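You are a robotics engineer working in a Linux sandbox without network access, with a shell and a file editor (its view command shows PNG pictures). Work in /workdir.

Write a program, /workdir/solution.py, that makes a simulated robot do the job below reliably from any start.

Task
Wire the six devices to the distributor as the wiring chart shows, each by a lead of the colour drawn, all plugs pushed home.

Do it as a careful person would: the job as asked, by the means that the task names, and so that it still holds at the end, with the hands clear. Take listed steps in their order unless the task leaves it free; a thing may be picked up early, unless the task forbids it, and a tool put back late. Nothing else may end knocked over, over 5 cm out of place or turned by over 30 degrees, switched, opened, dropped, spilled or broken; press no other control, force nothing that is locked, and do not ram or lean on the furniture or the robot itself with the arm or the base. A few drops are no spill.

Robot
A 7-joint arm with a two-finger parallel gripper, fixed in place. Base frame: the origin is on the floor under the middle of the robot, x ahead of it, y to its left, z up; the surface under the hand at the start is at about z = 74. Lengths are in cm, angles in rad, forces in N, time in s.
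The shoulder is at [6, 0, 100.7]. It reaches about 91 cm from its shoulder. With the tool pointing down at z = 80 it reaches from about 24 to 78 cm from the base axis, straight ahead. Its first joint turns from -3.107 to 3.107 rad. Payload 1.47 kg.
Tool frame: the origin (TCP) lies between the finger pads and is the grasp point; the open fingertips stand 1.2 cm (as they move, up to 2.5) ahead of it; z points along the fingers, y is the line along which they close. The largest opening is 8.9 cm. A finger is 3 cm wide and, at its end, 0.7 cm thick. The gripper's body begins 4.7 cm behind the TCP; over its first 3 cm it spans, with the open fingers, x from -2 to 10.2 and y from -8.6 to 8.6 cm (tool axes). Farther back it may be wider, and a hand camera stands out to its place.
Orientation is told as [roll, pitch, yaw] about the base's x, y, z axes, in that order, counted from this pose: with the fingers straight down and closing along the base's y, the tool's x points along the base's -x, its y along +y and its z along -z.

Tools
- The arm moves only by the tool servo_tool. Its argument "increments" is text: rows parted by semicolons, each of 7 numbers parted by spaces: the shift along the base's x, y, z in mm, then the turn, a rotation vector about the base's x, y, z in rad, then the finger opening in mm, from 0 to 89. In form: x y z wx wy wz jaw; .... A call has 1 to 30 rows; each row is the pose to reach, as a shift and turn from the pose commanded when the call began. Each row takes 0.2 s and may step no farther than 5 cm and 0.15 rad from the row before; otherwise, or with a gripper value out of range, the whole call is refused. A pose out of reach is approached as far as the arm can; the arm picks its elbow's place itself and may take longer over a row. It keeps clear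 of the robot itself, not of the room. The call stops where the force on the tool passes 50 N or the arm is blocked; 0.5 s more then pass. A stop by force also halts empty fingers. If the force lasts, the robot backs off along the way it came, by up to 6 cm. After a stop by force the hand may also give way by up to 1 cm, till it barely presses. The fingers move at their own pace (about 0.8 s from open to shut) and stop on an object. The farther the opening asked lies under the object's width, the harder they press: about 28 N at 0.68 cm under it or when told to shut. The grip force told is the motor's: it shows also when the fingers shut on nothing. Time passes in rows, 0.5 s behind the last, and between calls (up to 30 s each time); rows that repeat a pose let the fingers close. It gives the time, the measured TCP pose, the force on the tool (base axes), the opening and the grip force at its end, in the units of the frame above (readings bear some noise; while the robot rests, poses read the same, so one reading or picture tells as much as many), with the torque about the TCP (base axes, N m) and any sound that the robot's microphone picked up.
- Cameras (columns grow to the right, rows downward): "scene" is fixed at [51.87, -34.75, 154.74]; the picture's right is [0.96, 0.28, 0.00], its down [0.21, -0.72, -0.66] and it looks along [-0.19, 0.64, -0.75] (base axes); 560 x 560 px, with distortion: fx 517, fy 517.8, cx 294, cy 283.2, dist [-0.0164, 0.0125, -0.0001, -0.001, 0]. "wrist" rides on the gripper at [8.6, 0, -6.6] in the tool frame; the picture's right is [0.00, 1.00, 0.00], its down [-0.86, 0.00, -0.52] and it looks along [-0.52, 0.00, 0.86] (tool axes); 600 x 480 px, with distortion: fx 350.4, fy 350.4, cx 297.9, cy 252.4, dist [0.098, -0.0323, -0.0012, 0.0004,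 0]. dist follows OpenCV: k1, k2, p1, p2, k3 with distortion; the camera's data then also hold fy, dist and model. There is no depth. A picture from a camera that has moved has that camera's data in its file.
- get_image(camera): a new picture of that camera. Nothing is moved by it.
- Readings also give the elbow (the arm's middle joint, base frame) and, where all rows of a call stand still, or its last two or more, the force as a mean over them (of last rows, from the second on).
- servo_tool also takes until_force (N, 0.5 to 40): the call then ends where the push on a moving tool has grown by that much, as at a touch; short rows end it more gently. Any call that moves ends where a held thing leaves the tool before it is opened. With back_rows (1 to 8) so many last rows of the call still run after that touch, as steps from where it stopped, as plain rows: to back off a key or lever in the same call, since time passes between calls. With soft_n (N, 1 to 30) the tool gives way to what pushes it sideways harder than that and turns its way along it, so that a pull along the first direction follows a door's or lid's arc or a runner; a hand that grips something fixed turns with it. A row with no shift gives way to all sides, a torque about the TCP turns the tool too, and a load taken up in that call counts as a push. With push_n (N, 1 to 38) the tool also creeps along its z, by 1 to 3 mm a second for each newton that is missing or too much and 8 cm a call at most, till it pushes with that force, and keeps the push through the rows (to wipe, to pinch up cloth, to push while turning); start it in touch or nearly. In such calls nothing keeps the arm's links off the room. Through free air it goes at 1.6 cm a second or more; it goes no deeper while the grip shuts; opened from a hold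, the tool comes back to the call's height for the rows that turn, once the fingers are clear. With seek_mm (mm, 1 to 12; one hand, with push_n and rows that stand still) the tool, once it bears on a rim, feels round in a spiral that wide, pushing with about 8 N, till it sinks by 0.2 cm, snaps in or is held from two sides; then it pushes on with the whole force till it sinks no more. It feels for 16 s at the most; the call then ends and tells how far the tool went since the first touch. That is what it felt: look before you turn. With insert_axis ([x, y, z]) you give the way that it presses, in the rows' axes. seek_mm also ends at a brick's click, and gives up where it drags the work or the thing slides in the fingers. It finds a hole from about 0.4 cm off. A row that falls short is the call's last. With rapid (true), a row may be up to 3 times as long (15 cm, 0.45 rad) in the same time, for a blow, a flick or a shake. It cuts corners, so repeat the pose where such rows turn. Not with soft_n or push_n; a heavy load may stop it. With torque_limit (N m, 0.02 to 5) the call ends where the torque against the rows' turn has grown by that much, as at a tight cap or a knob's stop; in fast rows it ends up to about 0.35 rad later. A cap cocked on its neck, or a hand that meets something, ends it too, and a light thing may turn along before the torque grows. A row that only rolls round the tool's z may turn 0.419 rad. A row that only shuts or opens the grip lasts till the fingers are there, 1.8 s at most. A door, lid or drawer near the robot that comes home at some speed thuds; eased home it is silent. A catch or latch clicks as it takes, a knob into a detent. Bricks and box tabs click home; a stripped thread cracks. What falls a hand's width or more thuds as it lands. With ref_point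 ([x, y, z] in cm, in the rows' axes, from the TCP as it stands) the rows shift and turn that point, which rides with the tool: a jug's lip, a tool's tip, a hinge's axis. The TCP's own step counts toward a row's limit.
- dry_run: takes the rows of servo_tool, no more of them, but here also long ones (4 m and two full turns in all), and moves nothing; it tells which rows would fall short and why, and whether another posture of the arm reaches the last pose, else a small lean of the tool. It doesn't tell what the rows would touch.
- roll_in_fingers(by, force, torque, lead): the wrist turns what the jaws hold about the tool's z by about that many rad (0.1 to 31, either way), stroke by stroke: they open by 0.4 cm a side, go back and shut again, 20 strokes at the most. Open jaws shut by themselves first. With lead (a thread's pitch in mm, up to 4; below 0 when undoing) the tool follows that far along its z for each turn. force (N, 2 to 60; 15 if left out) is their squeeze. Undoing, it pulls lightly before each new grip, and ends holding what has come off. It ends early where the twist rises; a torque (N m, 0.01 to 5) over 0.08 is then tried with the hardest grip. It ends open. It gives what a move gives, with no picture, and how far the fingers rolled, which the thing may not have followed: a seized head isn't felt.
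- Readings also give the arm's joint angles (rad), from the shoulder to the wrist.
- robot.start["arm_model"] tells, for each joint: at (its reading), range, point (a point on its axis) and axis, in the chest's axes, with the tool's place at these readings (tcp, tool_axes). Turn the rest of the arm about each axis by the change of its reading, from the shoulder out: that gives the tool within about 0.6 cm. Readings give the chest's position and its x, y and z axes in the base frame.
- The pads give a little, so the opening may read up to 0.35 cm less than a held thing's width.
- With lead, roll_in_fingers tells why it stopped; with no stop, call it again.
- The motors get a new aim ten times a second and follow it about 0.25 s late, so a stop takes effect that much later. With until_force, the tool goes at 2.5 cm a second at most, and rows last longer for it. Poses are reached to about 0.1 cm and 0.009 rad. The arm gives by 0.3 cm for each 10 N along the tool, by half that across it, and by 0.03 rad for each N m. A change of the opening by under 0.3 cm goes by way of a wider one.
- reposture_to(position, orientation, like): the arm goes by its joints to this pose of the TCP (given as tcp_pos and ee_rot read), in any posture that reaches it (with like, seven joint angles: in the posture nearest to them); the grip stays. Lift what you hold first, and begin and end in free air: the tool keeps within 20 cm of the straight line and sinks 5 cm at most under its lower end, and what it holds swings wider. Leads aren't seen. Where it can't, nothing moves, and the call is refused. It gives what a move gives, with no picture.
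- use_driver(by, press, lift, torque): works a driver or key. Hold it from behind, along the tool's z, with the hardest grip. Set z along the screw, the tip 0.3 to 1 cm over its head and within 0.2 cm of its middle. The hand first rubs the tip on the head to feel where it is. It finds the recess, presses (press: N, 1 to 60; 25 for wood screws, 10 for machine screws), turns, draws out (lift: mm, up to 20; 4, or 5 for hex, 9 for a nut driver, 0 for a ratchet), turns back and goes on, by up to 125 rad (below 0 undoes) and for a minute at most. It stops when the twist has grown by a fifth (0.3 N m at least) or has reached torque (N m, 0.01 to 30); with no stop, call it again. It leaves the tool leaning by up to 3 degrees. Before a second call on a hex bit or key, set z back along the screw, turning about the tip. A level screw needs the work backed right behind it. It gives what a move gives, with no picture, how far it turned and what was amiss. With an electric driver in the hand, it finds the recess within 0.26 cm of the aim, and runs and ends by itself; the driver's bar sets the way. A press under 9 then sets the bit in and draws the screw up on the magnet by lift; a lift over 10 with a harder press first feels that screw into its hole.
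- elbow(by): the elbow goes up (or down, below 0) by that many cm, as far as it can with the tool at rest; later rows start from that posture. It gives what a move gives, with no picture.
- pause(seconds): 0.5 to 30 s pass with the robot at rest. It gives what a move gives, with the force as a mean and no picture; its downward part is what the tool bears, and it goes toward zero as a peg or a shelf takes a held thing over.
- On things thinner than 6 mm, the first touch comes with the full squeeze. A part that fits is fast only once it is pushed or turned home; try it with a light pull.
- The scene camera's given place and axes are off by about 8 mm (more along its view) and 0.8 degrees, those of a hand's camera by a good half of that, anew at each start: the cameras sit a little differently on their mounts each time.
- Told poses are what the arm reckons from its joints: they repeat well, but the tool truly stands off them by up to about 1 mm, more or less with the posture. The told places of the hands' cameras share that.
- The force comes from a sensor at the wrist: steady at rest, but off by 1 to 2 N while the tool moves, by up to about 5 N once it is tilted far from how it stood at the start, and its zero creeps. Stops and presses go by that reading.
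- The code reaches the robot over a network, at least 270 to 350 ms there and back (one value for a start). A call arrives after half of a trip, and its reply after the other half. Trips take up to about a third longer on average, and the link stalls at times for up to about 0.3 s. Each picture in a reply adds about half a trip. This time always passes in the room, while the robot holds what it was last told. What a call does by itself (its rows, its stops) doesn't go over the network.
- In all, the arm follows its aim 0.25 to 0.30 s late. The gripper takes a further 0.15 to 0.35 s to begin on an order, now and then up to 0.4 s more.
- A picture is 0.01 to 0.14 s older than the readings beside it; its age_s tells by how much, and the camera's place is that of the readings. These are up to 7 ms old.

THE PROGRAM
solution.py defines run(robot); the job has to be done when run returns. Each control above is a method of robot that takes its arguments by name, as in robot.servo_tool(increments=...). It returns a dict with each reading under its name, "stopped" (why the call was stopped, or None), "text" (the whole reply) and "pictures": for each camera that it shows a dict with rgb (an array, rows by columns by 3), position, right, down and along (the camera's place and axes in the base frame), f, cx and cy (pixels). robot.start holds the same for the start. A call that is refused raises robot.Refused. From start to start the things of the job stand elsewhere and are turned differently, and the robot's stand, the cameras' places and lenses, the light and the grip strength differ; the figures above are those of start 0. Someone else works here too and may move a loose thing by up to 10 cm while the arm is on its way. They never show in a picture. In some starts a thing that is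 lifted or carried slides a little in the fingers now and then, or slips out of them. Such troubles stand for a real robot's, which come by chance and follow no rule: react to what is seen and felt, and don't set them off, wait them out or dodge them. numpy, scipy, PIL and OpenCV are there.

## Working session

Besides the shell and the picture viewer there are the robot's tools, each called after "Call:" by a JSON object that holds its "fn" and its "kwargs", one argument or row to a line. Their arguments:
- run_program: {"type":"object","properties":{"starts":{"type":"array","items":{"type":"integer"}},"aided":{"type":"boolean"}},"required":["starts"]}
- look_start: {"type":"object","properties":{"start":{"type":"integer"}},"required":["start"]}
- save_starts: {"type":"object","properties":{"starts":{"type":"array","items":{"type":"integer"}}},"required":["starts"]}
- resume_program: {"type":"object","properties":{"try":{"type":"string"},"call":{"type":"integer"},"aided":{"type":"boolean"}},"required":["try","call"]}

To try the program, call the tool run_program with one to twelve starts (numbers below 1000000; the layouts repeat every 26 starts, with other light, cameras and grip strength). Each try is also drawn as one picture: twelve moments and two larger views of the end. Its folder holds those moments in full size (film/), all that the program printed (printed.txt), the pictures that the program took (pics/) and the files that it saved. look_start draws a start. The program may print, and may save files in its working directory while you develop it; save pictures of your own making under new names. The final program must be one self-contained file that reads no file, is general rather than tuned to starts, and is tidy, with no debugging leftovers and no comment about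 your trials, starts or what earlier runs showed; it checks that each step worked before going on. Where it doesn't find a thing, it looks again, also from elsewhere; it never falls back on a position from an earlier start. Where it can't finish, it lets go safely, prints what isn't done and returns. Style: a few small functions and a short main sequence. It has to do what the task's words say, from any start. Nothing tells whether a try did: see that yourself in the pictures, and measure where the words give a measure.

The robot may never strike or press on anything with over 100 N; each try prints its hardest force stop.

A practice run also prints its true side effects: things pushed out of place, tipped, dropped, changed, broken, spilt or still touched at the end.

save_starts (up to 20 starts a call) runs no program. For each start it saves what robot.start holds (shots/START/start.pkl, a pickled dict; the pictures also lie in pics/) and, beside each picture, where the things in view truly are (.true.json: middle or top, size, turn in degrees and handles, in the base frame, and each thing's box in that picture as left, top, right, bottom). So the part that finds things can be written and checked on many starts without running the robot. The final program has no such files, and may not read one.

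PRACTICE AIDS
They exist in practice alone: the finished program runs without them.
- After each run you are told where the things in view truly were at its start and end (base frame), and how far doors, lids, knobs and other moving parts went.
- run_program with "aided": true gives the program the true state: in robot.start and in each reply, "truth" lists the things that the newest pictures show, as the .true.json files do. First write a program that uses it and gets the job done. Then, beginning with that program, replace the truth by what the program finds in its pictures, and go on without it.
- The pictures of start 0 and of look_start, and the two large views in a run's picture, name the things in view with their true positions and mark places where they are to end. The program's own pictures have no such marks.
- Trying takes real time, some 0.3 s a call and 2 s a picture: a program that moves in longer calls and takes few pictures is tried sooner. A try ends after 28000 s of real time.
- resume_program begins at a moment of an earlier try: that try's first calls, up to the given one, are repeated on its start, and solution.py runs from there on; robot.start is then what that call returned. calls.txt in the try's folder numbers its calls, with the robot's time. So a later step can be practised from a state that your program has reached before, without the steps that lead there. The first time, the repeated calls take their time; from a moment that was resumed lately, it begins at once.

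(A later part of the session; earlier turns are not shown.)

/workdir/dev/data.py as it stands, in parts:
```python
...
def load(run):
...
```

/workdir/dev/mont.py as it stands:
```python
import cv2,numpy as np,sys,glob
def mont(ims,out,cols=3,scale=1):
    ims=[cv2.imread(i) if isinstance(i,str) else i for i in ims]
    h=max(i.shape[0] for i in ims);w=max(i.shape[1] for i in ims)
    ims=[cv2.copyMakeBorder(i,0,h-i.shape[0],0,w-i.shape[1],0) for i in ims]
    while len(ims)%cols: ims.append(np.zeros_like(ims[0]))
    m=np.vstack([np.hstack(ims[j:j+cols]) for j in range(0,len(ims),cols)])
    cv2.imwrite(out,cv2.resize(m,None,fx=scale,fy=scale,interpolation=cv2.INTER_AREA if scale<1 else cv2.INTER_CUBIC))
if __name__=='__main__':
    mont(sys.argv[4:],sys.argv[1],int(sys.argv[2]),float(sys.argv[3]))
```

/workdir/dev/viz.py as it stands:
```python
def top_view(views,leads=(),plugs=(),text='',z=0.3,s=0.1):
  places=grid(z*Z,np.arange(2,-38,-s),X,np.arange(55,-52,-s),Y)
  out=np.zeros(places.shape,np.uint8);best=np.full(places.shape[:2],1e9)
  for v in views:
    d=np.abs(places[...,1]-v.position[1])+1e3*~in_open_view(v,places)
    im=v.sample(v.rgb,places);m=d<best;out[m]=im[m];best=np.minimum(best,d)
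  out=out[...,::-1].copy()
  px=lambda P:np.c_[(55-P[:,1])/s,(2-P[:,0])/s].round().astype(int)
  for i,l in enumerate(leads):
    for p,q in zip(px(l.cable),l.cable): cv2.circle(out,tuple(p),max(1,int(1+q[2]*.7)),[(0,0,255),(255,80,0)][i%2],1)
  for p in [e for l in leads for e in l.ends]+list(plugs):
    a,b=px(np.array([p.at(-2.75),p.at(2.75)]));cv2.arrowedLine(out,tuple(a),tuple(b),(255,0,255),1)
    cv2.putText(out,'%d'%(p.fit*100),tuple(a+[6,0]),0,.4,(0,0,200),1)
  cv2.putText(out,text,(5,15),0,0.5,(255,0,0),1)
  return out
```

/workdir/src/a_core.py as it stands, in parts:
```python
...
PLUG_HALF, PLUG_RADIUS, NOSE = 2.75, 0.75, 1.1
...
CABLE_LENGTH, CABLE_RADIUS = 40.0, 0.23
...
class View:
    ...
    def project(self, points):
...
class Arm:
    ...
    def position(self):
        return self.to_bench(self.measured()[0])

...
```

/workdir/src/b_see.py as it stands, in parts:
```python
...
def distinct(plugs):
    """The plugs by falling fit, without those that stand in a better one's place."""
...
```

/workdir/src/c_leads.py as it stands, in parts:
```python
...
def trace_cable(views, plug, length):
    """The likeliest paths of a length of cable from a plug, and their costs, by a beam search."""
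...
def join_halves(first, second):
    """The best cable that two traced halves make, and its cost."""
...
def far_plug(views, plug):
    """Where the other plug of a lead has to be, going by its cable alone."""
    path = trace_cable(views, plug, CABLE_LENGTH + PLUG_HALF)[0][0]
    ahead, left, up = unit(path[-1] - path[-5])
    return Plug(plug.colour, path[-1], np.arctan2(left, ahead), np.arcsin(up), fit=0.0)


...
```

Call:
{"fn": "run_program", "kwargs": {
  "starts": [104,105,106,107,108,109,110,111,112,113,114,115]
}}

```text
start 104: the program ran to its end; ended at 1163 s after 589 calls; force stops 0; side effects: none; picture: runs/013_start104/film.png
truly, at the start (base frame, cm): yellow lead middle [14.0, 47.9, 74.5]; yellow plug middle [22.0, 57.1, 74.7], turned -61.0 degrees; yellow plug middle [26.7, 52.1, 74.7], turned -55.0 degrees; green lead middle [5.9, 51.6, 74.5]; green plug middle [10.4, 64.1, 74.7], turned -35.0 degrees; green plug middle [14.0, 60.2, 74.7], turned -24.0 degrees; black lead middle [37.4, 11.3, 74.3]; black plug middle [46.5, 20.5, 74.7], turned -62.0 degrees; black plug middle [50.1, 13.8, 74.7], turned -62.0 degrees; yellow lead middle [57.9, -4.7, 74.3]; yellow plug middle [57.2, 8.2, 74.7], turned -14.0 degrees; yellow plug middle [64.6, 6.4, 74.7], turned -14.0 degrees; black lead middle [28.5, 32.5, 74.3]; black plug middle [27.8, 45.4, 74.7], turned -14.0 degrees; black plug middle [35.1, 43.6, 74.7], turned -14.0 degrees; green lead middle [39.6, 24.9, 74.3]
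truly, at the end (base frame, cm): yellow lead middle [27.5, 45.4, 77.3]; yellow plug middle [35.1, 50.3, 75.2], turned 128.0 degrees; yellow plug middle [39.5, 47.4, 79.0], turned 135.0 degrees; green lead middle [28.3, 44.6, 78.1]; green plug middle [25.1, 61.8, 79.0], turned -43.0 degrees; green plug middle [45.7, 41.2, 79.0], turned -46.0 degrees; black lead middle [49.4, 21.0, 76.7]; black plug middle [51.9, 35.0, 79.0], turned -45.0 degrees; black plug middle [63.2, 23.6, 79.1], turned -45.0 degrees; yellow lead middle [42.7, 28.7, 76.8]; yellow plug middle [42.6, 44.3, 79.0], turned -45.0 degrees; yellow plug middle [58.3, 28.6, 79.0], turned -45.0 degrees; black lead middle [25.6, 44.7, 76.8]; black plug middle [30.0, 56.9, 79.1], turned -45.0 degrees; black plug middle [36.4, 50.5, 79.0], turned -45.0 degrees; green lead middle [32.3, 26.7, 74.3]
Not done: not all leads could be made out
{'MOVE': 9, 'SEEK': 2, 'TOW': 3} {'snap': 9} t 1162 1561

start 105: the program ran to its end; ended at 1500 s after 754 calls; force stops 0; side effects: none; picture: runs/013_start105/film.png
truly, at the start (base frame, cm): yellow lead middle [23.3, 45.4, 74.3]; yellow plug middle [30.2, 55.6, 74.7], turned -56.0 degrees; yellow plug middle [35.8, 50.3, 74.7], turned -52.0 degrees; green lead middle [11.1, 40.3, 74.3]; green plug middle [11.4, 53.2, 74.7], turned -19.0 degrees; green plug middle [18.4, 51.0, 74.8], turned -18.0 degrees; black lead middle [38.4, 15.9, 74.3]; black plug middle [46.6, 25.9, 74.7], turned -56.0 degrees; black plug middle [50.8, 19.6, 74.7], turned -56.0 degrees; yellow lead middle [55.7, 11.1, 74.3]; yellow plug middle [60.6, 23.1, 74.7], turned -39.0 degrees; yellow plug middle [66.5, 18.3, 74.7], turned -39.0 degrees; black lead middle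 [36.8, 33.3, 75.0]; black plug middle [41.4, 45.1, 74.7], turned -38.0 degrees; black plug middle [47.4, 40.3, 74.7], turned -38.0 degrees; green lead middle [28.9, 28.6, 74.3]
truly, at the end (base frame, cm): yellow lead middle [29.5, 50.2, 77.8]; yellow plug middle [27.2, 66.8, 79.0], turned -45.0 degrees; yellow plug middle [46.4, 47.3, 79.0], turned -47.0 degrees; green lead middle [35.5, 44.6, 77.7]; green plug middle [32.1, 61.8, 79.1], turned -44.0 degrees; green plug middle [52.7, 41.2, 79.0], turned -46.0 degrees; black lead middle [56.4, 21.1, 76.5]; black plug middle [59.0, 35.0, 79.0], turned -45.0 degrees; black plug middle [70.3, 23.6, 79.0], turned -45.0 degrees; yellow lead middle [49.8, 28.7, 76.7]; yellow plug middle [49.7, 44.3, 79.0], turned -45.0 degrees; yellow plug middle [65.4, 28.6, 79.0], turned -45.0 degrees; black lead middle [32.0, 45.3, 76.7]; black plug middle [37.1, 56.9, 79.0], turned -45.0 degrees; black plug middle [43.5, 50.5, 79.0], turned -45.0 degrees; green lead middle [58.4, 21.3, 77.4]
{'MOVE': 12, 'TOW': 5} {'snap': 12} t 1499 1831

start 106: the program ran to its end; ended at 2093 s after 1041 calls; force stops 1, the hardest at 52 N; side effects: none; picture: runs/013_start106/film.png
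truly, at the start (base frame, cm): yellow lead middle [23.2, 41.3, 74.4]; yellow plug middle [30.4, 51.4, 74.7], turned -51.0 degrees; yellow plug middle [34.3, 47.7, 74.7], turned -47.0 degrees; green lead middle [18.1, 43.3, 74.7]; green plug middle [17.5, 56.8, 74.7], turned -10.0 degrees; green plug middle [23.6, 53.9, 74.8], turned -5.0 degrees; black lead middle [43.1, 17.4, 74.5]; black plug middle [55.0, 23.1, 74.7], turned -78.0 degrees; black plug middle [55.6, 15.4, 74.7], turned -83.0 degrees; yellow lead middle [66.4, -0.6, 74.3]; yellow plug middle [70.5, 11.6, 74.7], turned -35.0 degrees; yellow plug middle [76.7, 7.2, 74.7], turned -35.0 degrees; black lead middle [25.0, 37.4, 74.4]; black plug middle [31.2, 48.3, 74.7], turned -50.0 degrees; black plug middle [37.1, 43.2, 74.7], turned -50.0 degrees; green lead middle [40.8, 21.9, 74.3]
truly, at the end (base frame, cm): yellow lead middle [26.4, 46.1, 77.4]; yellow plug middle [23.6, 63.1, 79.1], turned -42.0 degrees; yellow plug middle [42.8, 43.8, 79.0], turned -47.0 degrees; green lead middle [31.9, 41.2, 77.4]; green plug middle [28.4, 58.0, 79.1], turned -44.0 degrees; green plug middle [49.2, 37.6, 79.0], turned -45.0 degrees; black lead middle [52.9, 17.5, 76.4]; black plug middle [55.5, 31.4, 79.0], turned -45.0 degrees; black plug middle [66.8, 20.1, 79.0], turned -45.0 degrees; yellow lead middle [46.2, 25.2, 76.7]; yellow plug middle [46.1, 40.7, 79.0], turned -45.0 degrees; yellow plug middle [61.8, 25.1, 79.0], turned -45.0 degrees; black lead middle [27.4, 42.6, 77.3]; black plug middle [39.8, 47.0, 78.9], turned 138.0 degrees; black plug middle [33.5, 53.4, 79.0], turned 135.0 degrees; green lead middle [54.9, 17.7, 77.2]
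{'MOVE': 13, 'TOW': 12, 'MISSED': 1} {'snap': 13, 'pop': 1} t 2092 2359

start 107: the program ran to its end; ended at 1663 s after 880 calls; force stops 0; side effects: none; picture: runs/013_start107/film.png
truly, at the start (base frame, cm): yellow lead middle [28.2, 2.3, 74.3]; yellow plug middle [37.4, 11.5, 74.7], turned -62.0 degrees; yellow plug middle [40.9, 4.8, 74.7], turned -62.0 degrees; green lead middle [35.9, 21.4, 74.3]; green plug middle [48.6, 23.9, 74.7], turned -96.0 degrees; green plug middle [47.8, 16.4, 74.7], turned -96.0 degrees; black lead middle [34.3, -23.2, 74.3]; black plug middle [46.2, -17.9, 74.7], turned -83.0 degrees; black plug middle [47.1, -25.5, 74.7], turned -83.0 degrees; yellow lead middle [40.4, -38.1, 74.3]; yellow plug middle [52.9, -34.9, 74.7], turned -92.0 degrees; yellow plug middle [52.6, -42.4, 74.7], turned -92.0 degrees; black lead middle [37.9, 2.8, 74.7]; black plug middle [50.5, 1.7, 74.7], turned -111.0 degrees; black plug middle [47.8, -5.4, 74.7], turned -111.0 degrees; green lead middle [41.5, -15.0, 74.4]
truly, at the end (base frame, cm): yellow lead middle [46.3, 9.3, 77.6]; yellow plug middle [56.4, 23.0, 79.0], turned -90.0 degrees; yellow plug middle [56.4, -4.4, 79.0], turned -90.0 degrees; green lead middle [46.8, 1.3, 78.1]; green plug middle [56.4, 16.0, 79.1], turned -89.0 degrees; black lead middle [44.9, -30.3, 76.2]; black plug middle [56.5, -22.0, 79.0], turned -90.0 degrees; black plug middle [56.4, -38.0, 78.9], turned -90.0 degrees; yellow lead middle [45.3, -19.9, 77.0]; yellow plug middle [56.4, -8.9, 79.1], turned -87.0 degrees; yellow plug middle [56.3, -30.9, 79.1], turned -92.0 degrees; black lead middle [44.6, 4.9, 76.7]; black plug middle [56.4, 9.0, 79.0], turned -90.0 degrees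; black plug middle [56.4, 0.0, 79.0], turned -90.0 degrees; green lead middle [46.9, -31.9, 76.4]; green plug middle [56.5, -45.0, 79.0], turned -90.0 degrees
{'MOVE': 12, 'TOW': 8} {'snap': 12} t 1663 1997

start 108: the program ran to its end; ended at 1768 s after 926 calls; force stops 0; side effects: none; picture: runs/013_start108/film.png
truly, at the start (base frame, cm): yellow lead middle [16.1, 36.7, 74.4]; yellow plug middle [22.6, 48.1, 74.7], turned -43.0 degrees; yellow plug middle [27.5, 42.3, 74.7], turned -48.0 degrees; green lead middle [15.0, 38.2, 74.3]; green plug middle [19.4, 49.8, 74.7], turned -45.0 degrees; green plug middle [26.0, 45.8, 74.7], turned -37.0 degrees; black lead middle [36.9, 9.3, 74.4]; black plug middle [39.8, 21.9, 74.7], turned -29.0 degrees; black plug middle [46.2, 18.2, 74.8], turned -33.0 degrees; yellow lead middle [54.6, -6.4, 74.3]; yellow plug middle [56.2, 6.4, 74.7], turned -25.0 degrees; yellow plug middle [63.1, 3.2, 74.7], turned -24.0 degrees; black lead middle [25.8, 32.6, 74.3]; black plug middle [35.6, 41.1, 74.7], turned -67.0 degrees; black plug middle [38.6, 34.1, 74.7], turned -66.0 degrees; green lead middle [44.8, 17.4, 74.3]
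truly, at the end (base frame, cm): yellow lead middle [26.0, 46.4, 77.3]; green lead middle [32.1, 41.1, 77.4]; green plug middle [49.2, 37.6, 78.9], turned -45.0 degrees; black lead middle [52.9, 17.6, 76.4]; black plug middle [55.5, 31.4, 79.0], turned -45.0 degrees; black plug middle [66.7, 20.1, 79.0], turned -46.0 degrees; yellow lead middle [46.3, 25.2, 76.5]; yellow plug middle [61.8, 25.1, 79.0], turned -45.0 degrees; black lead middle [28.3, 41.6, 76.5]; green lead middle [54.8, 17.8, 77.2]; green plug middle [52.4, 34.5, 79.0], turned -45.0 degrees; green plug middle [71.7, 15.2, 79.0], turned -45.0 degrees
{'MOVE': 15, 'TOW': 6, 'MISSED': 3, 'SEEK': 1} {'snap': 12} t 1767 2172

start 109: the program ran to its end; ended at 1371 s after 668 calls; force stops 0; side effects: none; picture: runs/013_start109/film.png
truly, at the start (base frame, cm): yellow lead middle [27.6, 34.4, 74.4]; yellow plug middle [29.4, 47.2, 74.7], turned -21.0 degrees; yellow plug middle [36.1, 44.0, 74.7], turned -26.0 degrees; green lead middle [12.0, 38.3, 74.3]; green plug middle [14.1, 51.1, 74.7], turned -26.0 degrees; green plug middle [20.9, 47.7, 74.7], turned -26.0 degrees; black lead middle [39.6, 10.1, 74.3]; black plug middle [46.4, 21.1, 74.7], turned -49.0 degrees; black plug middle [51.4, 15.4, 74.7], turned -49.0 degrees; yellow lead middle [58.9, -4.5, 74.3]; yellow plug middle [66.1, 6.2, 74.7], turned -51.0 degrees; yellow plug middle [70.9, 0.3, 74.7], turned -51.0 degrees; black lead middle [27.5, 24.9, 74.5]; black plug middle [36.3, 34.4, 74.8], turned -63.0 degrees; black plug middle [40.1, 27.7, 74.8], turned -57.0 degrees; green lead middle [38.6, 23.8, 74.3]
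truly, at the end (base frame, cm): yellow lead middle [29.7, 42.9, 77.4]; yellow plug middle [27.2, 59.7, 79.0], turned -45.0 degrees; yellow plug middle [46.5, 40.4, 79.0], turned -46.0 degrees; green lead middle [35.6, 37.6, 77.5]; green plug middle [32.1, 54.8, 79.0], turned -45.0 degrees; green plug middle [52.8, 34.1, 79.0], turned -45.0 degrees; black lead middle [56.5, 14.0, 76.5]; black plug middle [59.0, 27.9, 79.0], turned -45.0 degrees; black plug middle [70.3, 16.6, 79.0], turned -45.0 degrees; yellow lead middle [49.8, 21.5, 77.1]; yellow plug middle [49.7, 37.2, 79.0], turned -45.0 degrees; yellow plug middle [65.4, 21.5, 79.0], turned -45.0 degrees; black lead middle [31.7, 38.3, 76.5]; black plug middle [37.1, 49.8, 79.0], turned -45.0 degrees; black plug middle [43.4, 43.5, 79.0], turned -45.0 degrees; green lead middle [58.5, 14.2, 77.3]
{'MOVE': 12, 'TOW': 2} {'snap': 12} t 1370 1721

start 110: the program ran to its end; ended at 2110 s after 1069 calls; force stops 0; side effects: none; picture: runs/013_start110/film.png
truly, at the start (base frame, cm): yellow lead middle [17.6, 31.0, 74.3]; yellow plug middle [19.6, 43.7, 74.7], turned -26.0 degrees; yellow plug middle [26.4, 40.4, 74.7], turned -26.0 degrees; green lead middle [9.4, 52.7, 74.3]; green plug middle [16.9, 63.3, 74.7], turned -53.0 degrees; green plug middle [21.5, 57.3, 74.7], turned -52.0 degrees; black lead middle [40.8, 7.8, 74.3]; black plug middle [49.1, 17.7, 74.7], turned -57.0 degrees; black plug middle [53.2, 11.3, 74.7], turned -57.0 degrees; yellow lead middle [53.4, -4.0, 74.3]; yellow plug middle [58.5, 7.9, 74.7], turned -40.0 degrees; yellow plug middle [64.3, 3.0, 74.7], turned -40.0 degrees; black lead middle [31.8, 31.4, 74.3]; black plug middle [32.7, 44.3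, 74.7], turned -21.0 degrees; black plug middle [39.8, 41.5, 74.7], turned -21.0 degrees; green lead middle [41.2, 21.1, 74.3]
truly, at the end (base frame, cm): yellow lead middle [26.2, 46.4, 77.1]; yellow plug middle [23.7, 63.2, 79.0], turned -44.0 degrees; yellow plug middle [43.0, 43.9, 79.0], turned -45.0 degrees; green lead middle [32.2, 41.1, 77.5]; green plug middle [28.6, 58.3, 79.0], turned -45.0 degrees; green plug middle [49.2, 37.7, 79.0], turned -45.0 degrees; black lead middle [52.9, 17.5, 76.5]; black plug middle [55.5, 31.4, 79.0], turned -45.0 degrees; black plug middle [66.8, 20.1, 79.0], turned -45.0 degrees; yellow lead middle [46.2, 25.2, 76.5]; yellow plug middle [46.1, 40.8, 79.0], turned -45.0 degrees; yellow plug middle [61.8, 25.1, 79.0], turned -45.0 degrees; black lead middle [28.5, 41.4, 76.5]; black plug middle [33.6, 53.3, 79.0], turned -45.0 degrees; black plug middle [39.9, 46.9, 79.0], turned -45.0 degrees; green lead middle [54.9, 17.7, 77.5]
{'MOVE': 12, 'TOW': 14} {'snap': 12} t 2110 2497

start 111: the program ran to its end; ended at 3504 s after 1833 calls; force stops 0; side effects: none; picture: runs/013_start111/film.png
truly, at the start (base frame, cm): yellow lead middle [16.4, 46.6, 74.4]; yellow plug middle [18.4, 60.0, 74.7], turned -21.0 degrees; yellow plug middle [23.3, 56.1, 74.8], turned -16.0 degrees; green lead middle [-1.2, 57.3, 74.3]; green plug middle [6.2, 67.9, 74.7], turned -52.0 degrees; green plug middle [10.9, 62.0, 74.7], turned -52.0 degrees; black lead middle [41.8, 14.2, 74.3]; black plug middle [45.5, 27.1, 74.7], turned -35.0 degrees; black plug middle [51.4, 22.0, 74.7], turned -26.0 degrees; yellow lead middle [53.0, 15.8, 74.4]; yellow plug middle [58.5, 27.2, 74.7], turned -45.0 degrees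; yellow plug middle [64.3, 22.5, 74.7], turned -40.0 degrees; black lead middle [23.5, 43.6, 74.4]; black plug middle [34.7, 51.2, 74.7], turned -70.0 degrees; black plug middle [35.7, 44.0, 74.7], turned -68.0 degrees; green lead middle [34.4, 29.0, 74.3]
truly, at the end (base frame, cm): yellow lead middle [22.8, 57.1, 77.1]; yellow plug middle [20.1, 73.8, 79.0], turned -45.0 degrees; yellow plug middle [39.5, 54.5, 79.1], turned -46.0 degrees; green lead middle [28.5, 51.8, 77.5]; green plug middle [25.1, 68.9, 79.0], turned -45.0 degrees; green plug middle [45.7, 48.3, 79.0], turned -45.0 degrees; black lead middle [48.7, 29.4, 78.0]; black plug middle [63.2, 30.7, 79.0], turned -45.0 degrees; black plug middle [51.9, 42.0, 79.1], turned 135.0 degrees; yellow lead middle [43.1, 35.6, 76.3]; yellow plug middle [42.6, 51.4, 79.0], turned -45.0 degrees; yellow plug middle [58.3, 35.7, 79.0], turned -46.0 degrees; black lead middle [24.8, 52.2, 76.5]; black plug middle [30.0, 63.9, 79.0], turned -45.0 degrees; black plug middle [36.4, 57.6, 79.0], turned -45.0 degrees; green lead middle [51.5, 28.5, 76.6]
{'MOVE': 12, 'TOW': 46, 'MISSED': 39, 'SEEK': 1} {'snap': 12} t 3503 3520

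start 112: the program ran to its end; ended at 2210 s after 1124 calls; force stops 0; side effects: none; picture: runs/013_start112/film.png
truly, at the start (base frame, cm): yellow lead middle [14.5, 41.5, 74.3]; yellow plug middle [23.1, 51.2, 74.7], turned -59.0 degrees; yellow plug middle [27.1, 44.7, 74.7], turned -59.0 degrees; green lead middle [5.7, 49.0, 74.3]; green plug middle [11.0, 60.7, 74.7], turned -42.0 degrees; green plug middle [16.7, 55.7, 74.7], turned -42.0 degrees; black lead middle [35.1, 7.6, 74.2]; black plug middle [37.7, 20.3, 74.8], turned -30.0 degrees; black plug middle [44.5, 16.5, 74.7], turned -30.0 degrees; yellow lead middle [51.7, 2.9, 74.3]; yellow plug middle [61.3, 11.6, 74.7], turned -65.0 degrees; yellow plug middle [64.5, 4.7, 74.7], turned -65.0 degrees; black lead middle [28.6, 25.3, 74.3]; black plug middle [30.2, 38.1, 74.7], turned -24.0 degrees; black plug middle [37.1, 35.0, 74.7], turned -24.0 degrees; green lead middle [37.5, 19.4, 74.3]
truly, at the end (base frame, cm): yellow lead middle [26.2, 46.4, 77.4]; yellow plug middle [23.7, 63.2, 79.0], turned -45.0 degrees; yellow plug middle [43.0, 43.9, 79.0], turned -45.0 degrees; green lead middle [32.1, 41.1, 77.3]; green plug middle [28.6, 58.3, 79.0], turned -45.0 degrees; green plug middle [49.2, 37.7, 79.0], turned -45.0 degrees; black lead middle [55.4, 20.9, 79.1]; black plug middle [55.5, 31.4, 79.0], turned -45.0 degrees; black plug middle [66.8, 20.1, 78.9], turned -45.0 degrees; yellow lead middle [45.7, 27.1, 77.5]; yellow plug middle [46.1, 40.8, 79.0], turned -45.0 degrees; yellow plug middle [61.8, 25.1, 79.0], turned 135.0 degrees; black lead middle [28.2, 41.8, 76.4]; black plug middle [33.6, 53.4, 79.0], turned -45.0 degrees; black plug middle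 [39.9, 47.0, 79.0], turned -45.0 degrees; green lead middle [56.2, 19.5, 78.5]
{'TOW': 13, 'MOVE': 14, 'SEEK': 1, 'MISSED': 1} {'snap': 13, 'pop': 1} t 2210 2453

start 113: the program ran to its end; ended at 1860 s after 939 calls; force stops 0; side effects: none; picture: runs/013_start113/film.png
truly, at the start (base frame, cm): yellow lead middle [22.5, 34.9, 74.3]; yellow plug middle [32.9, 42.6, 74.7], turned -71.0 degrees; yellow plug middle [35.4, 35.4, 74.7], turned -71.0 degrees; green lead middle [9.3, 40.8, 74.3]; green plug middle [18.8, 49.5, 74.7], turned -65.0 degrees; green plug middle [22.0, 42.7, 74.7], turned -65.0 degrees; black lead middle [47.5, 2.6, 74.3]; black plug middle [55.9, 12.4, 74.7], turned -58.0 degrees; black plug middle [59.9, 5.9, 74.7], turned -58.0 degrees; yellow lead middle [60.5, 0.8, 74.3]; yellow plug middle [71.0, 8.9, 74.7], turned -74.0 degrees; yellow plug middle [73.1, 1.6, 74.7], turned -74.0 degrees; black lead middle [44.9, 17.8, 74.3]; black plug middle [50.8, 28.8, 74.7], turned -49.0 degrees; black plug middle [56.7, 23.9, 74.7], turned -46.0 degrees; green lead middle [35.9, 17.4, 74.5]
truly, at the end (base frame, cm): yellow lead middle [33.5, 39.5, 76.6]; yellow plug middle [50.1, 36.8, 79.0], turned -46.0 degrees; green lead middle [39.2, 34.0, 77.6]; green plug middle [56.3, 30.6, 79.0], turned -45.0 degrees; black lead middle [60.0, 10.5, 76.3]; black plug middle [62.5, 24.3, 78.9], turned -45.0 degrees; black plug middle [73.9, 13.0, 79.0], turned -45.0 degrees; yellow lead middle [53.6, 17.8, 76.6]; yellow plug middle [53.2, 33.7, 79.0], turned -45.0 degrees; yellow plug middle [68.9, 18.0, 79.0], turned -45.0 degrees; black lead middle [37.4, 33.0, 76.6]; black plug middle [40.6, 46.1, 78.9],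 turned -43.0 degrees; black plug middle [47.0, 39.9, 79.0], turned -45.0 degrees; green lead middle [63.9, 14.3, 80.9]; green plug middle [78.8, 8.1, 79.0], turned 135.0 degrees
{'TOW': 8, 'MOVE': 14, 'SEEK': 1, 'MISSED': 3} {'snap': 12} t 1859 2225

start 114: the program ran to its end; ended at 1579 s after 811 calls; force stops 0; side effects: none; picture: runs/013_start114/film.png
truly, at the start (base frame, cm): yellow lead middle [40.8, 24.3, 74.4]; yellow plug middle [53.4, 25.9, 74.7], turned -100.0 degrees; yellow plug middle [52.1, 18.3, 74.7], turned -100.0 degrees; green lead middle [28.1, 23.8, 74.3]; green plug middle [36.6, 33.5, 74.7], turned -58.0 degrees; green plug middle [40.6, 27.1, 74.7], turned -58.0 degrees; black lead middle [33.3, -21.8, 74.3]; black plug middle [45.9, -19.3, 74.7], turned -96.0 degrees; black plug middle [45.1, -26.9, 74.7], turned -96.0 degrees; yellow lead middle [41.0, -37.6, 74.3]; yellow plug middle [53.8, -36.2, 74.7], turned -101.0 degrees; yellow plug middle [52.4, -43.7, 74.7], turned -101.0 degrees; black lead middle [34.9, 1.8, 74.3]; black plug middle [45.8, 8.8, 74.7], turned -75.0 degrees; black plug middle [47.8, 1.4, 74.7], turned -75.0 degrees; green lead middle [40.0, -8.6, 74.3]
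truly, at the end (base frame, cm): yellow lead middle [46.2, 19.4, 77.3]; yellow plug middle [56.4, 33.0, 79.1], turned -90.0 degrees; yellow plug middle [56.4, 5.6, 78.9], turned -91.0 degrees; green lead middle [46.7, 11.3, 77.9]; green plug middle [56.4, 26.0, 79.0], turned -90.0 degrees; green plug middle [56.4, -3.2, 79.0], turned -90.0 degrees; black lead middle [46.1, -22.5, 77.7]; black plug middle [56.4, -12.0, 79.0], turned -90.0 degrees; black plug middle [56.4, -28.0, 79.0], turned -90.0 degrees; yellow lead middle [46.4, -12.9, 77.8]; yellow plug middle [56.4, 1.2, 79.0], turned -89.0 degrees; yellow plug middle [56.4, -21.0, 79.0], turned -90.0 degrees; black lead middle [44.5, 14.6, 76.6]; black plug middle [56.4, 19.0, 79.0], turned -90.0 degrees; black plug middle [56.4, 10.0, 79.1], turned -90.0 degrees; green lead middle [46.8, -19.8, 78.5]
{'TOW': 6, 'MOVE': 12} {'snap': 12} t 1578 1953

start 115: the program ran to its end; ended at 1625 s after 838 calls; force stops 0; side effects: none; picture: runs/013_start115/film.png
truly, at the start (base frame, cm): yellow lead middle [10.5, 31.6, 74.2]; yellow plug middle [20.2, 40.1, 74.8], turned -65.0 degrees; yellow plug middle [23.4, 33.1, 74.7], turned -66.0 degrees; green lead middle [0.9, 51.9, 74.3]; green plug middle [8.2, 62.5, 74.7], turned -52.0 degrees; green plug middle [12.9, 56.5, 74.7], turned -52.0 degrees; black lead middle [36.2, 13.3, 74.3]; black plug middle [45.5, 22.3, 74.7], turned -63.0 degrees; black plug middle [48.9, 15.5, 74.7], turned -63.0 degrees; yellow lead middle [53.3, 6.1, 74.3]; yellow plug middle [58.9, 17.7, 74.7], turned -43.0 degrees; yellow plug middle [64.5, 12.6, 74.7], turned -43.0 degrees; black lead middle [19.1, 40.8, 74.3]; black plug middle [26.9,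 51.2, 74.7], turned -54.0 degrees; black plug middle [31.3, 45.0, 74.7], turned -54.0 degrees; green lead middle [31.4, 30.5, 74.3]
truly, at the end (base frame, cm): yellow lead middle [22.8, 50.1, 76.6]; yellow plug middle [20.1, 66.8, 79.0], turned -45.0 degrees; yellow plug middle [39.5, 47.4, 78.9], turned -45.0 degrees; green lead middle [28.7, 44.9, 76.6]; green plug middle [25.1, 61.8, 79.0], turned -44.0 degrees; green plug middle [45.7, 41.2, 79.0], turned -45.0 degrees; black lead middle [49.4, 21.1, 76.4]; black plug middle [51.9, 35.0, 79.0], turned -45.0 degrees; black plug middle [63.2, 23.7, 79.0], turned -45.0 degrees; yellow lead middle [42.7, 28.6, 76.8]; yellow plug middle [42.6, 44.3, 79.0], turned -45.0 degrees; yellow plug middle [58.3, 28.6, 79.0], turned -45.0 degrees; black lead middle [25.9, 44.3, 76.6]; black plug middle [30.0, 56.9, 79.0], turned -45.0 degrees; black plug middle [36.4, 50.5, 79.0], turned -45.0 degrees; green lead middle [51.4, 21.2, 77.3]
{'TOW': 7, 'MOVE': 12} {'snap': 12} t 1624 1975
```

```bash
cd /workdir
for s in 104 106 108 112 113; do echo == $s; grep -B2 -E "MISSED|HEARD|SEEK|STOPPED" runs/013_start$s/log.txt | grep -v '^--' | cut -c1-110; done; echo == 111;  grep -B4 MISSED runs/013_start111/log.txt | grep -v '^--' | cut -c1-110 | sed -n '1,12p;60,66p'; tail -4 runs/013_start104/log.txt; python3 dev/mont.py tmp/m.jpg 3 0.6 runs/013_start104/top{01,02,03,04,05,06,07,08,09,10,11,12,13,14,15}.jpg
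```

```text
== 104
  78    held [ 0.03  0.03 -0.08] rise -0.02 fit 0.54
  82    push [-0.97 -0.01  0.04] f[ 0.   -0.42  1.1 ] free[-0.07 -0.49  0.  ] []
  83    SEEK [0.12 0.04 0.22] f[-0.71 -0.28  0.6 ] ['snap'] stopped in row 5: it sank and bears again, or is h
 198    held [0.04 0.04 0.  ] rise 0.00 fit 0.60
 202    push [-0.98 -0.03 -0.01] f[ 0.   -0.71  1.2 ] free[ 0.28 -0.57  0.  ] []
 203    SEEK [ 0.12 -0.08  0.14] f[-0.64 -0.5   0.3 ] ['snap'] stopped in row 5: it sank and bears again, or i
== 106
 910    down [ 0.01 -0.   -0.05] f[1.41 0.99 1.1 ]
 911    shut gap 1.49 [ 0.04 -0.   -0.04] f[1.13 0.85 1.4 ]
 912 STOPPED stopped in row 11: the force on the tool passed its limit at 52 N (the readings are from after th
 945 TOW green [-2.5  -2.14  4.12] at [-7.05 -0.97  5.14] by [-6.76 -1.81  0.  ] cost 1.3 tilt 0.10
 951    cable [ 0.    0.   -1.29] cover 0.41
 951    MISSED the cable is no longer where it was seen
1006    down [ 0.02 -0.02 -0.01] f[1.06 1.06 1.3 ]
1007    shut gap 1.49 [-0.02 -0.31  0.  ] f[ 0.64 -1.91  1.6 ]
1008 HEARD pop
== 108
 325    down [0.02 0.01 0.02] f[-0.42 -0.57  0.4 ]
 326    shut gap 1.48 [0.02 0.03 0.03] f[-0.35 -0.35  0.3 ]
 327 STOPPED stopped in row 8: the held thing left the tool; the commanded pose is now the measured one
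 327    over gap 0.00 [-17.84 -13.99  13.55] f[-0.14 -1.41  2.7 ]
 327    MISSED the plug was lost or held up on the way
 490    down [ 0.03 -0.01 -0.02] f[-0.49 -0.5   0.8 ]
 491    shut gap 1.48 [0.02 0.01 0.  ] f[-0.57 -0.28  1.1 ]
 492 STOPPED stopped in row 9: the held thing left the tool; the commanded pose is now the measured one
 492    over gap 0.00 [ -4.23 -16.79  15.4 ] f[-0.99 -0.57  2.2 ]
 492    MISSED the plug was lost or held up on the way
 527    held [ 0.05  0.02 -0.25] rise -0.01 fit 0.56
 532    push [-0.04 -0.22  0.06] f[-15.34   2.05  -0.8 ] free[-0.78 -0.21  0.4 ] []
 537    SEEK [ 0.63 -0.11  0.17] f[-2.4  -0.85  0.3 ] [] stopped in row 5: it sank and bears again, or is h
 540    over gap 1.48 [ -5.23 -34.21  10.8 ] f[-0.49  0.07  0.3 ]
 541    over gap 1.48 [ -8.79 -34.21  10.91] f[-0.85 -0.14  0.4 ]
 541    MISSED the plug did not go in
== 112
 502    held [0.08 0.02 0.  ] rise -0.00 fit 0.60
 506    push [-1.11 -0.07 -0.06] f[0.35 0.64 2.2 ] free[0.28 1.13 2.2 ] []
 507    SEEK [0.12 0.01 0.1 ] f[-0.5   1.34  2.4 ] ['snap'] stopped in row 5: it sank and bears again, or is h
 896    down [-0.1  -0.01 -0.06] f[-0.64  0.35  2.3 ]
 897    shut gap 1.47 [-0.08  0.01 -0.03] f[-0.14  0.28  2.3 ]
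 899 HEARD pop
 899    over gap 1.47 [-14.47 -20.6   23.3 ] f[-0.21 -0.07  2.  ]
 899    MISSED the plug was lost or held up on the way
== 113
 116    held [ 0.04  0.01 -0.06] rise -0.01 fit 0.60
 120    push [-0.98 -0.01  0.  ] f[ 0.35 -0.21 -0.1 ] free[ 0.35  0.07 -1.1 ] []
 121    SEEK [ 0.15 -0.01  0.16] f[-0.21 -0.21 -0.4 ] ['snap'] stopped in row 5: it sank and bears again, or i
 322    down [-0.09 -0.01  0.01] f[ 0.35  0.64 -0.2 ]
 323    shut gap 1.49 [-0.07 -0.01  0.04] f[ 0.57  0.28 -0.1 ]
 324 STOPPED stopped in row 8: the held thing left the tool; the commanded pose is now the measured one
 324    over gap 0.00 [-7.68  0.41 13.99] f[0.64 0.49 0.2 ]
 324    MISSED the plug was lost or held up on the way
 532    down [0.04 0.06 0.72] f[0.21 0.49 0.1 ]
 533    shut gap 0.00 [0.05 0.05 0.75] f[0.35 0.49 0.6 ]
 533    MISSED the fingers did not get a clean hold
 874    over gap 1.49 [-4.53 27.07 10.5 ] f[-0.35  0.64 -0.6 ]
 875    over gap 1.49 [-8.19 27.1  10.44] f[-0.56  0.85 -0.2 ]
 875    MISSED the plug did not go in
== 111
 739 plan black [-15.32  -7.09   0.73] h1.35 r0.06 -> 10 diff 1.2 wanted [10]
 739 TOW black [-15.32  -7.09   0.73] at [-16.87 -20.56   2.19] by [ 0.78 -2.9   0.  ] cost 7.4 tilt 0.10
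 745    cable [-0.3   0.   -1.94] cover 0.71
 751    down [0.01 0.03 1.07] f[-0.   -0.71  0.9 ]
 751    MISSED something lies in the fingers' way
 769 plan black [-15.32  -7.09   0.69] h1.35 r0.06 -> 10 diff 1.1 wanted [10]
 769 TOW black [-15.32  -7.09   0.69] at [-12.52 -25.74   0.23] by [-1.81  6.76  0.  ] cost 10.9 tilt 0.10
 775    cable [ 0.02 -0.4   0.02] cover 0.62
 781    down [0.02 0.03 1.11] f[ 0.56 -1.56  2.3 ]
 781    MISSED something lies in the fingers' way
 799 plan black [-15.31  -7.09   0.72] h1.34 r0.07 -> 10 diff 1.2 wanted [10]
 799 TOW black [-15.31  -7.09   0.72] at [-15.35 -27.27   0.66] by [-2.5   4.33  0.  ] cost 11.0 tilt 0.10
1048    MISSED the cable is no longer where it was seen
1065 survey  #30 doubt [ 6.  7.  6.  6. 12. 24.] minfit 0.71
1065 plan black [-15.31  -7.09   0.72] h1.34 r0.06 -> 10 diff 1.3 wanted [10]
1065 TOW black [-15.31  -7.09   0.72] at [-14.87 -26.43   1.08] by [-3.5   6.06  0.  ] cost 10.7 tilt 0.10
1071    cable [ 0.02  0.4  -0.63] cover 0.36
1071    MISSED the cable is no longer where it was seen
1089 survey  #31 doubt [ 6.  7.  6.  6. 12. 24.] minfit 0.71
 540    relaxed [ 0.02 -0.04 -0.02] f[-2.9 -1.2 -1.5] ['snap']
 557 survey  #13 doubt [ 8.  7. 15.  9.] minfit 0.66
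 573 survey  #14 doubt [ 8.  8. 13.  8.] minfit 0.68
 589 survey  #15 doubt [ 7.  7. 13.  8.] minfit 0.65
```

View /workdir/tmp/m.jpg

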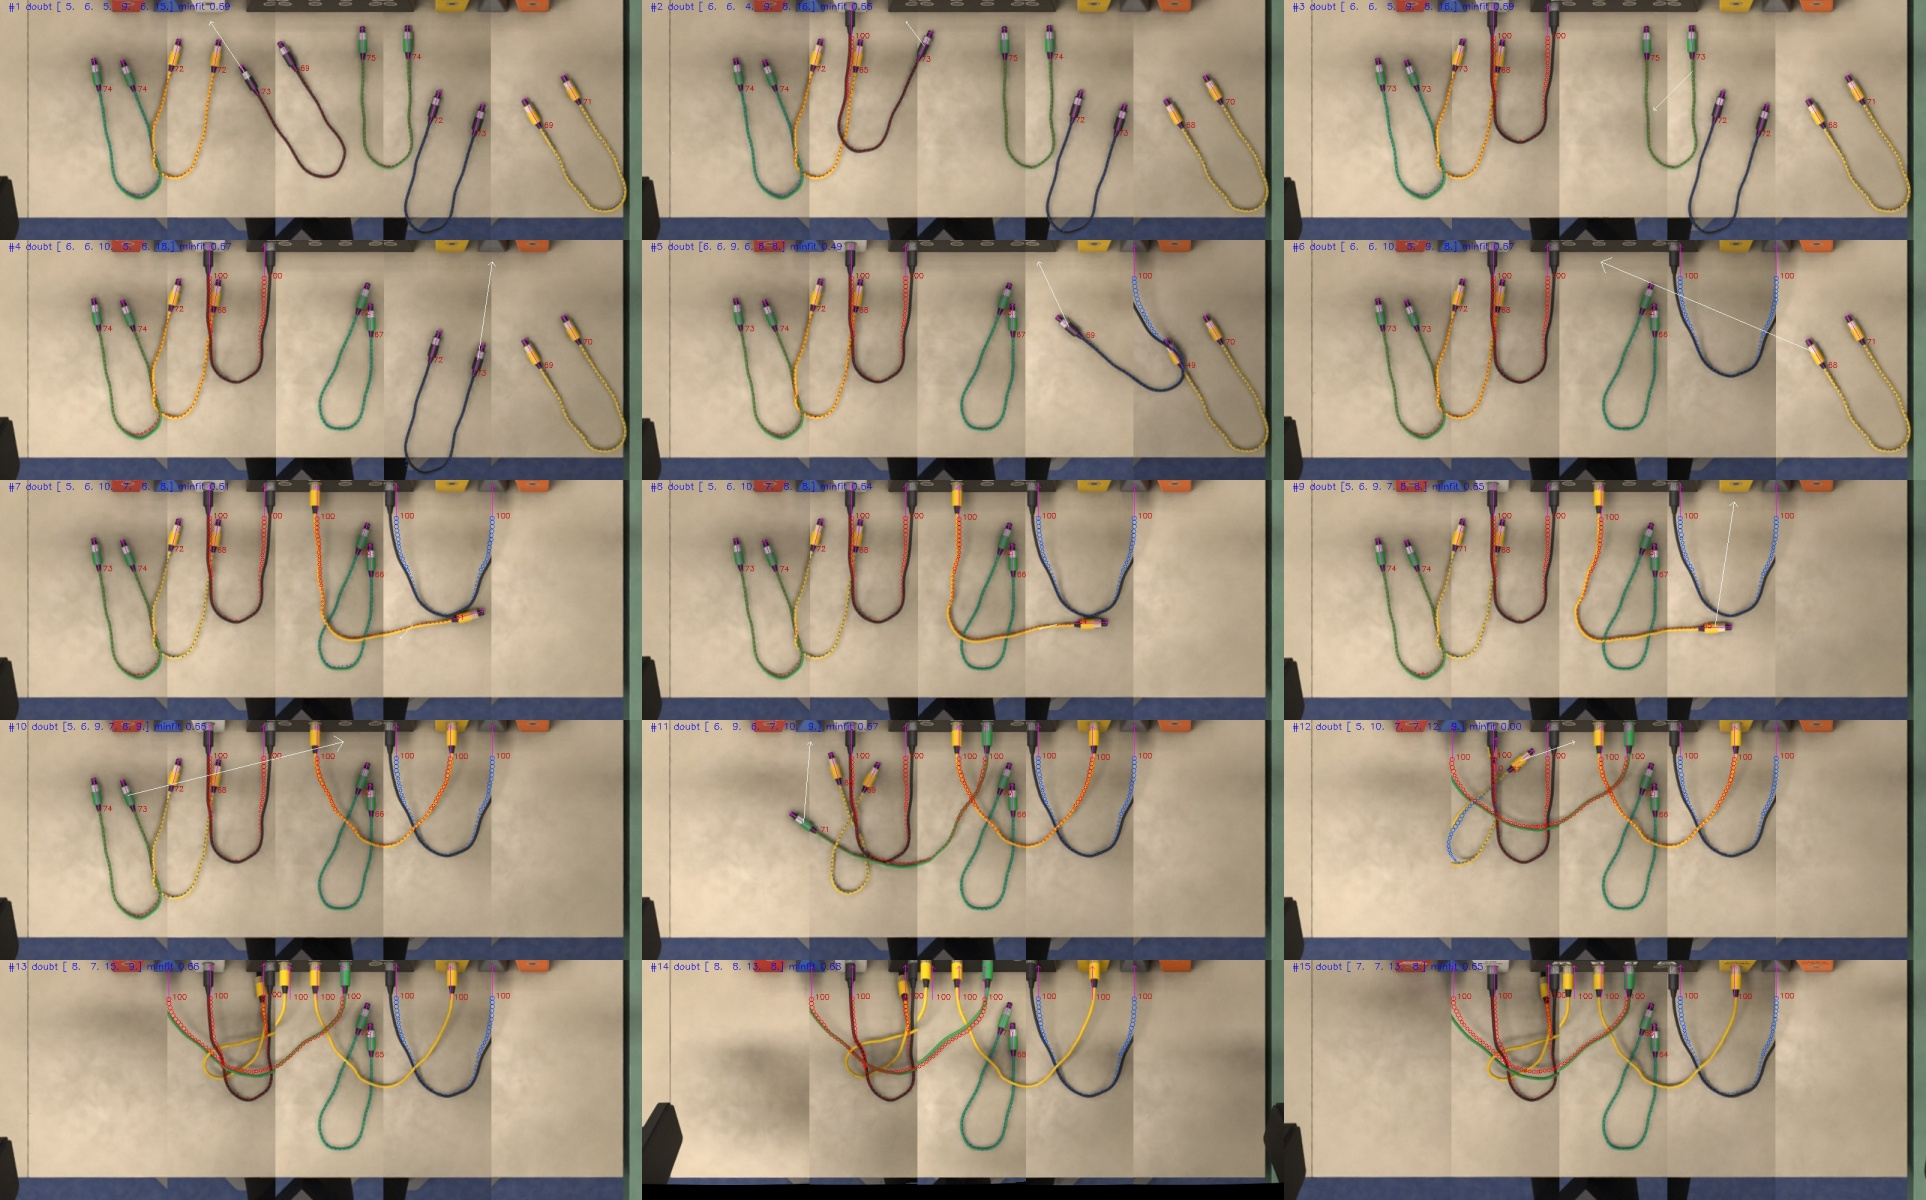

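```bash
cd /workdir && f(){ for n in "${@:2}"; do echo runs/013_start$1/top$n.jpg; done; }; grep -E "survey" runs/013_start106/log.txt | awk '$1>820{printf "%s%s ",$1,$3}'; echo; grep -E "survey" runs/013_start112/log.txt | awk '$1>700{printf "%s%s ",$1,$3}'; echo; grep -E "survey" runs/013_start111/log.txt | awk '$1>500&&$1<800||$1>1600{printf "%s%s ",$1,$3}'; echo; grep -E "survey" runs/013_start108/log.txt | awk '$1>250&&$1<600{printf "%s%s ",$1,$3}'; echo; grep -E "survey" runs/013_start113/log.txt | awk '$1>250{printf "%s%s ",$1,$3}'; grep -A22 "^ 91[12] " runs/013_start106/log.txt | cut -c1-120 | head -24
```

```text
829#20 864#21 899#22 945#23 968#24 1001#25 1041#26 
716#17 751#18 786#19 819#20 852#21 885#22 921#23 955#24 988#25 1033#26 1078#27 1124#28 
505#12 548#13 593#14 637#15 670#16 704#17 739#18 769#19 799#20 1623#52 1652#53 1675#54 1698#55 1728#56 1751#57 1793#58 1833#59 
280#6 314#7 346#8 391#9 436#10 479#11 510#12 560#13 595#14 
265#6 311#7 342#8 387#9 432#10 476#11 520#12 551#13 586#14 620#15 654#16 700#17 733#18 766#19 812#20 856#21 895#22 939#23  911    shut gap 1.49 [ 0.04 -0.   -0.04] f[1.13 0.85 1.4 ]
 912 STOPPED stopped in row 11: the force on the tool passed its limit at 52 N (the readings are from after the stop); t
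 913    over gap 1.49 [-12.25  16.04  21.7 ] f[1.13 1.13 0.8 ]
 914    over gap 1.49 [-5.74 10.97 21.7 ] f[1.06 0.92 0.8 ]
 915    over gap 1.49 [-4.73 10.89 10.14] f[1.27 0.99 1.1 ]
 917    held [0.14 0.06 0.11] rise 0.05 fit 0.59
 922    push [ 0.13 -0.08  0.11] f[-17.75  -3.04   2.7 ] free[1.34 1.2  1.2 ] ['snap']
 926    relaxed [ 0.1  -0.1   0.06] f[ 1.2   1.06 -1.8 ] ['snap']
 945 survey  #23 doubt [ 7.  6.  8.  7. 12. 13.] minfit 0.00
 945 plan green [-2.5  -2.14  4.12] h-0.14 r-0.30 -> 6 diff 1.5 wanted [6]
 945 TOW green [-2.5  -2.14  4.12] at [-7.05 -0.97  5.14] by [-6.76 -1.81  0.  ] cost 1.3 tilt 0.10
 951    cable [ 0.    0.   -1.29] cover 0.41
 951    MISSED the cable is no longer where it was seen
 968 survey  #24 doubt [ 7.  6.  7.  7. 11. 12.] minfit 0.00
 968 plan green [-2.86 -2.17  5.66] h-0.24 r0.15 -> 6 diff 1.5 wanted [6]
 968 TOW green [-2.86 -2.17  5.66] at [-7.41 -0.61  4.93] by [-6.76 -1.81  0.  ] cost 1.6 tilt 0.10
 974    cable [-0.06 -0.08 -1.08] cover 0.47
 979    down [ 0.06 -0.    0.03] f[1.41 0.99 2.  ]
 980    shut gap 0.31 [ 0.04 -0.    0.06] f[0.92 1.06 1.9 ]
 981    tow gap 0.31 [-7.82 -0.41  7.25] f[ 4.17 -0.07 -1.2 ]
 982    tow gap 0.31 [-7.94 -0.52  7.3 ] f[ 6.22 -0.28 -2.3 ]
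1001 survey  #25 doubt [ 7.  5.  7.  7. 12. 12.] minfit 1.00
1001 plan green [-2.05 -1.94  5.  ] h0.00 r0.00 -> 6 diff 1.5 wanted []
1006    down [ 0.02 -0.02 -0.01] f[1.06 1.06 1.3 ]
```

```bash
cd /workdir && cat > dev/show.sh <<'E'
# usage: sh dev/show.sh batch scale cols start:n,n,n ...
b=$1;sc=$2;c=$3;shift 3;F=""
for a in "$@"; do s=${a%%:*}; for n in $(echo ${a#*:} | tr , ' '); do F="$F runs/${b}_start$s/top$(printf %02d $n).jpg"; done; done
python3 dev/mont.py tmp/m.jpg $c $sc $F
E
sh dev/show.sh 013 0.6 3 106:20,21,22,23,24,25 112:20,21,22,23,24,28 111:15,16,17,18,56,57 108:6,7,8,11,12,13; sed -n '/^1001 plan/,$p' runs/013_start106/log.txt | cut -c1-120
```

```text
1001 plan green [-2.05 -1.94  5.  ] h0.00 r0.00 -> 6 diff 1.5 wanted []
1006    down [ 0.02 -0.02 -0.01] f[1.06 1.06 1.3 ]
1007    shut gap 1.49 [-0.02 -0.31  0.  ] f[ 0.64 -1.91  1.6 ]
1008 HEARD pop
1009    over gap 1.49 [-5.05 -1.9  11.65] f[1.34 1.48 1.  ]
1010    over gap 1.49 [-5.67 -2.17 11.27] f[1.13 1.41 1.1 ]
1011    over gap 1.49 [-4.62 -2.22 10.54] f[1.34 1.34 1.4 ]
1013    held [ 0.16  0.08 -0.06] rise 0.03 fit 0.58
1018    push [-0.01 -0.11  0.06] f[-16.33   1.77   1.8 ] free[0.99 1.41 1.  ] ['snap']
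1023    relaxed [-0.05 -0.09 -0.01] f[0.28 0.71 0.1 ] ['snap']
1041 survey  #26 doubt [ 8.  5.  8.  7. 11. 13.] minfit 1.00
```

View /workdir/tmp/m.jpg

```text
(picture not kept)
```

```bash
cd /workdir && python3 - <<'E'
exec(open('/workdir/dev/data.py').read())
S=[e for e in load('013_start104') if e['kind']=='survey'];ims=[]
for e in S[13:16]:
    V=e['views'];P=[p for p in e['plugs'] if p.colour==0]
    print([(p.socket,p.centre) for p in P])
    p=[p for p in P if p.socket==4][0]
    paths,cost=trace_cable(V,p,CABLE_LENGTH+PLUG_HALF);f=far_plug(V,p);print(cost[0],f.centre,f.heading,f.rise)
    print(join_halves(trace_cable(V,p,20),trace_cable(V,f,20))[1],[ (q.socket,q.centre) for q in distinct(P+[far_plug(V,q) for q in P])][3:])
    for v in V:
        if abs(v.position[1]-9)<12:
            im=v.rgb[...,::-1].copy();c=v.project(np.array([-9,13,2.])).astype(int)
            for q in v.project(paths[0]).astype(int): cv2.circle(im,tuple(q),1,(0,0,255),-1)
            ims.append(cv2.getRectSubPix(im,(260,260),tuple(map(float,c))))
cv2.imwrite('tmp/m.png',np.hstack(ims))
E
```

```text
[(4, array([-1.72,  6.66,  5.  ])), (5, array([-1.71,  2.21,  5.  ])), (9, array([ -1.71, -19.97,   5.  ]))]
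9.696143520619383 [-4.41  6.56  4.99] -0.20840734641020683 0.30177158191506936
10.448319858428912 []
[(4, array([-1.73,  6.61,  5.  ])), (5, array([-1.75,  2.18,  5.  ])), (9, array([ -1.75, -19.99,   5.  ]))]
9.582968782540206 [-4.33  6.52  4.65] -0.20712534652853226 0.18858841955499187
9.691803706882702 []
[(4, array([-1.66,  6.63,  5.  ])), (5, array([-1.69,  2.21,  5.  ])), (9, array([ -1.69, -19.96,   5.  ]))]
10.391132834038064 [-4.38  6.6   5.38] -0.1755269483379201 0.37710312647901867
11.505516361468473 []
```

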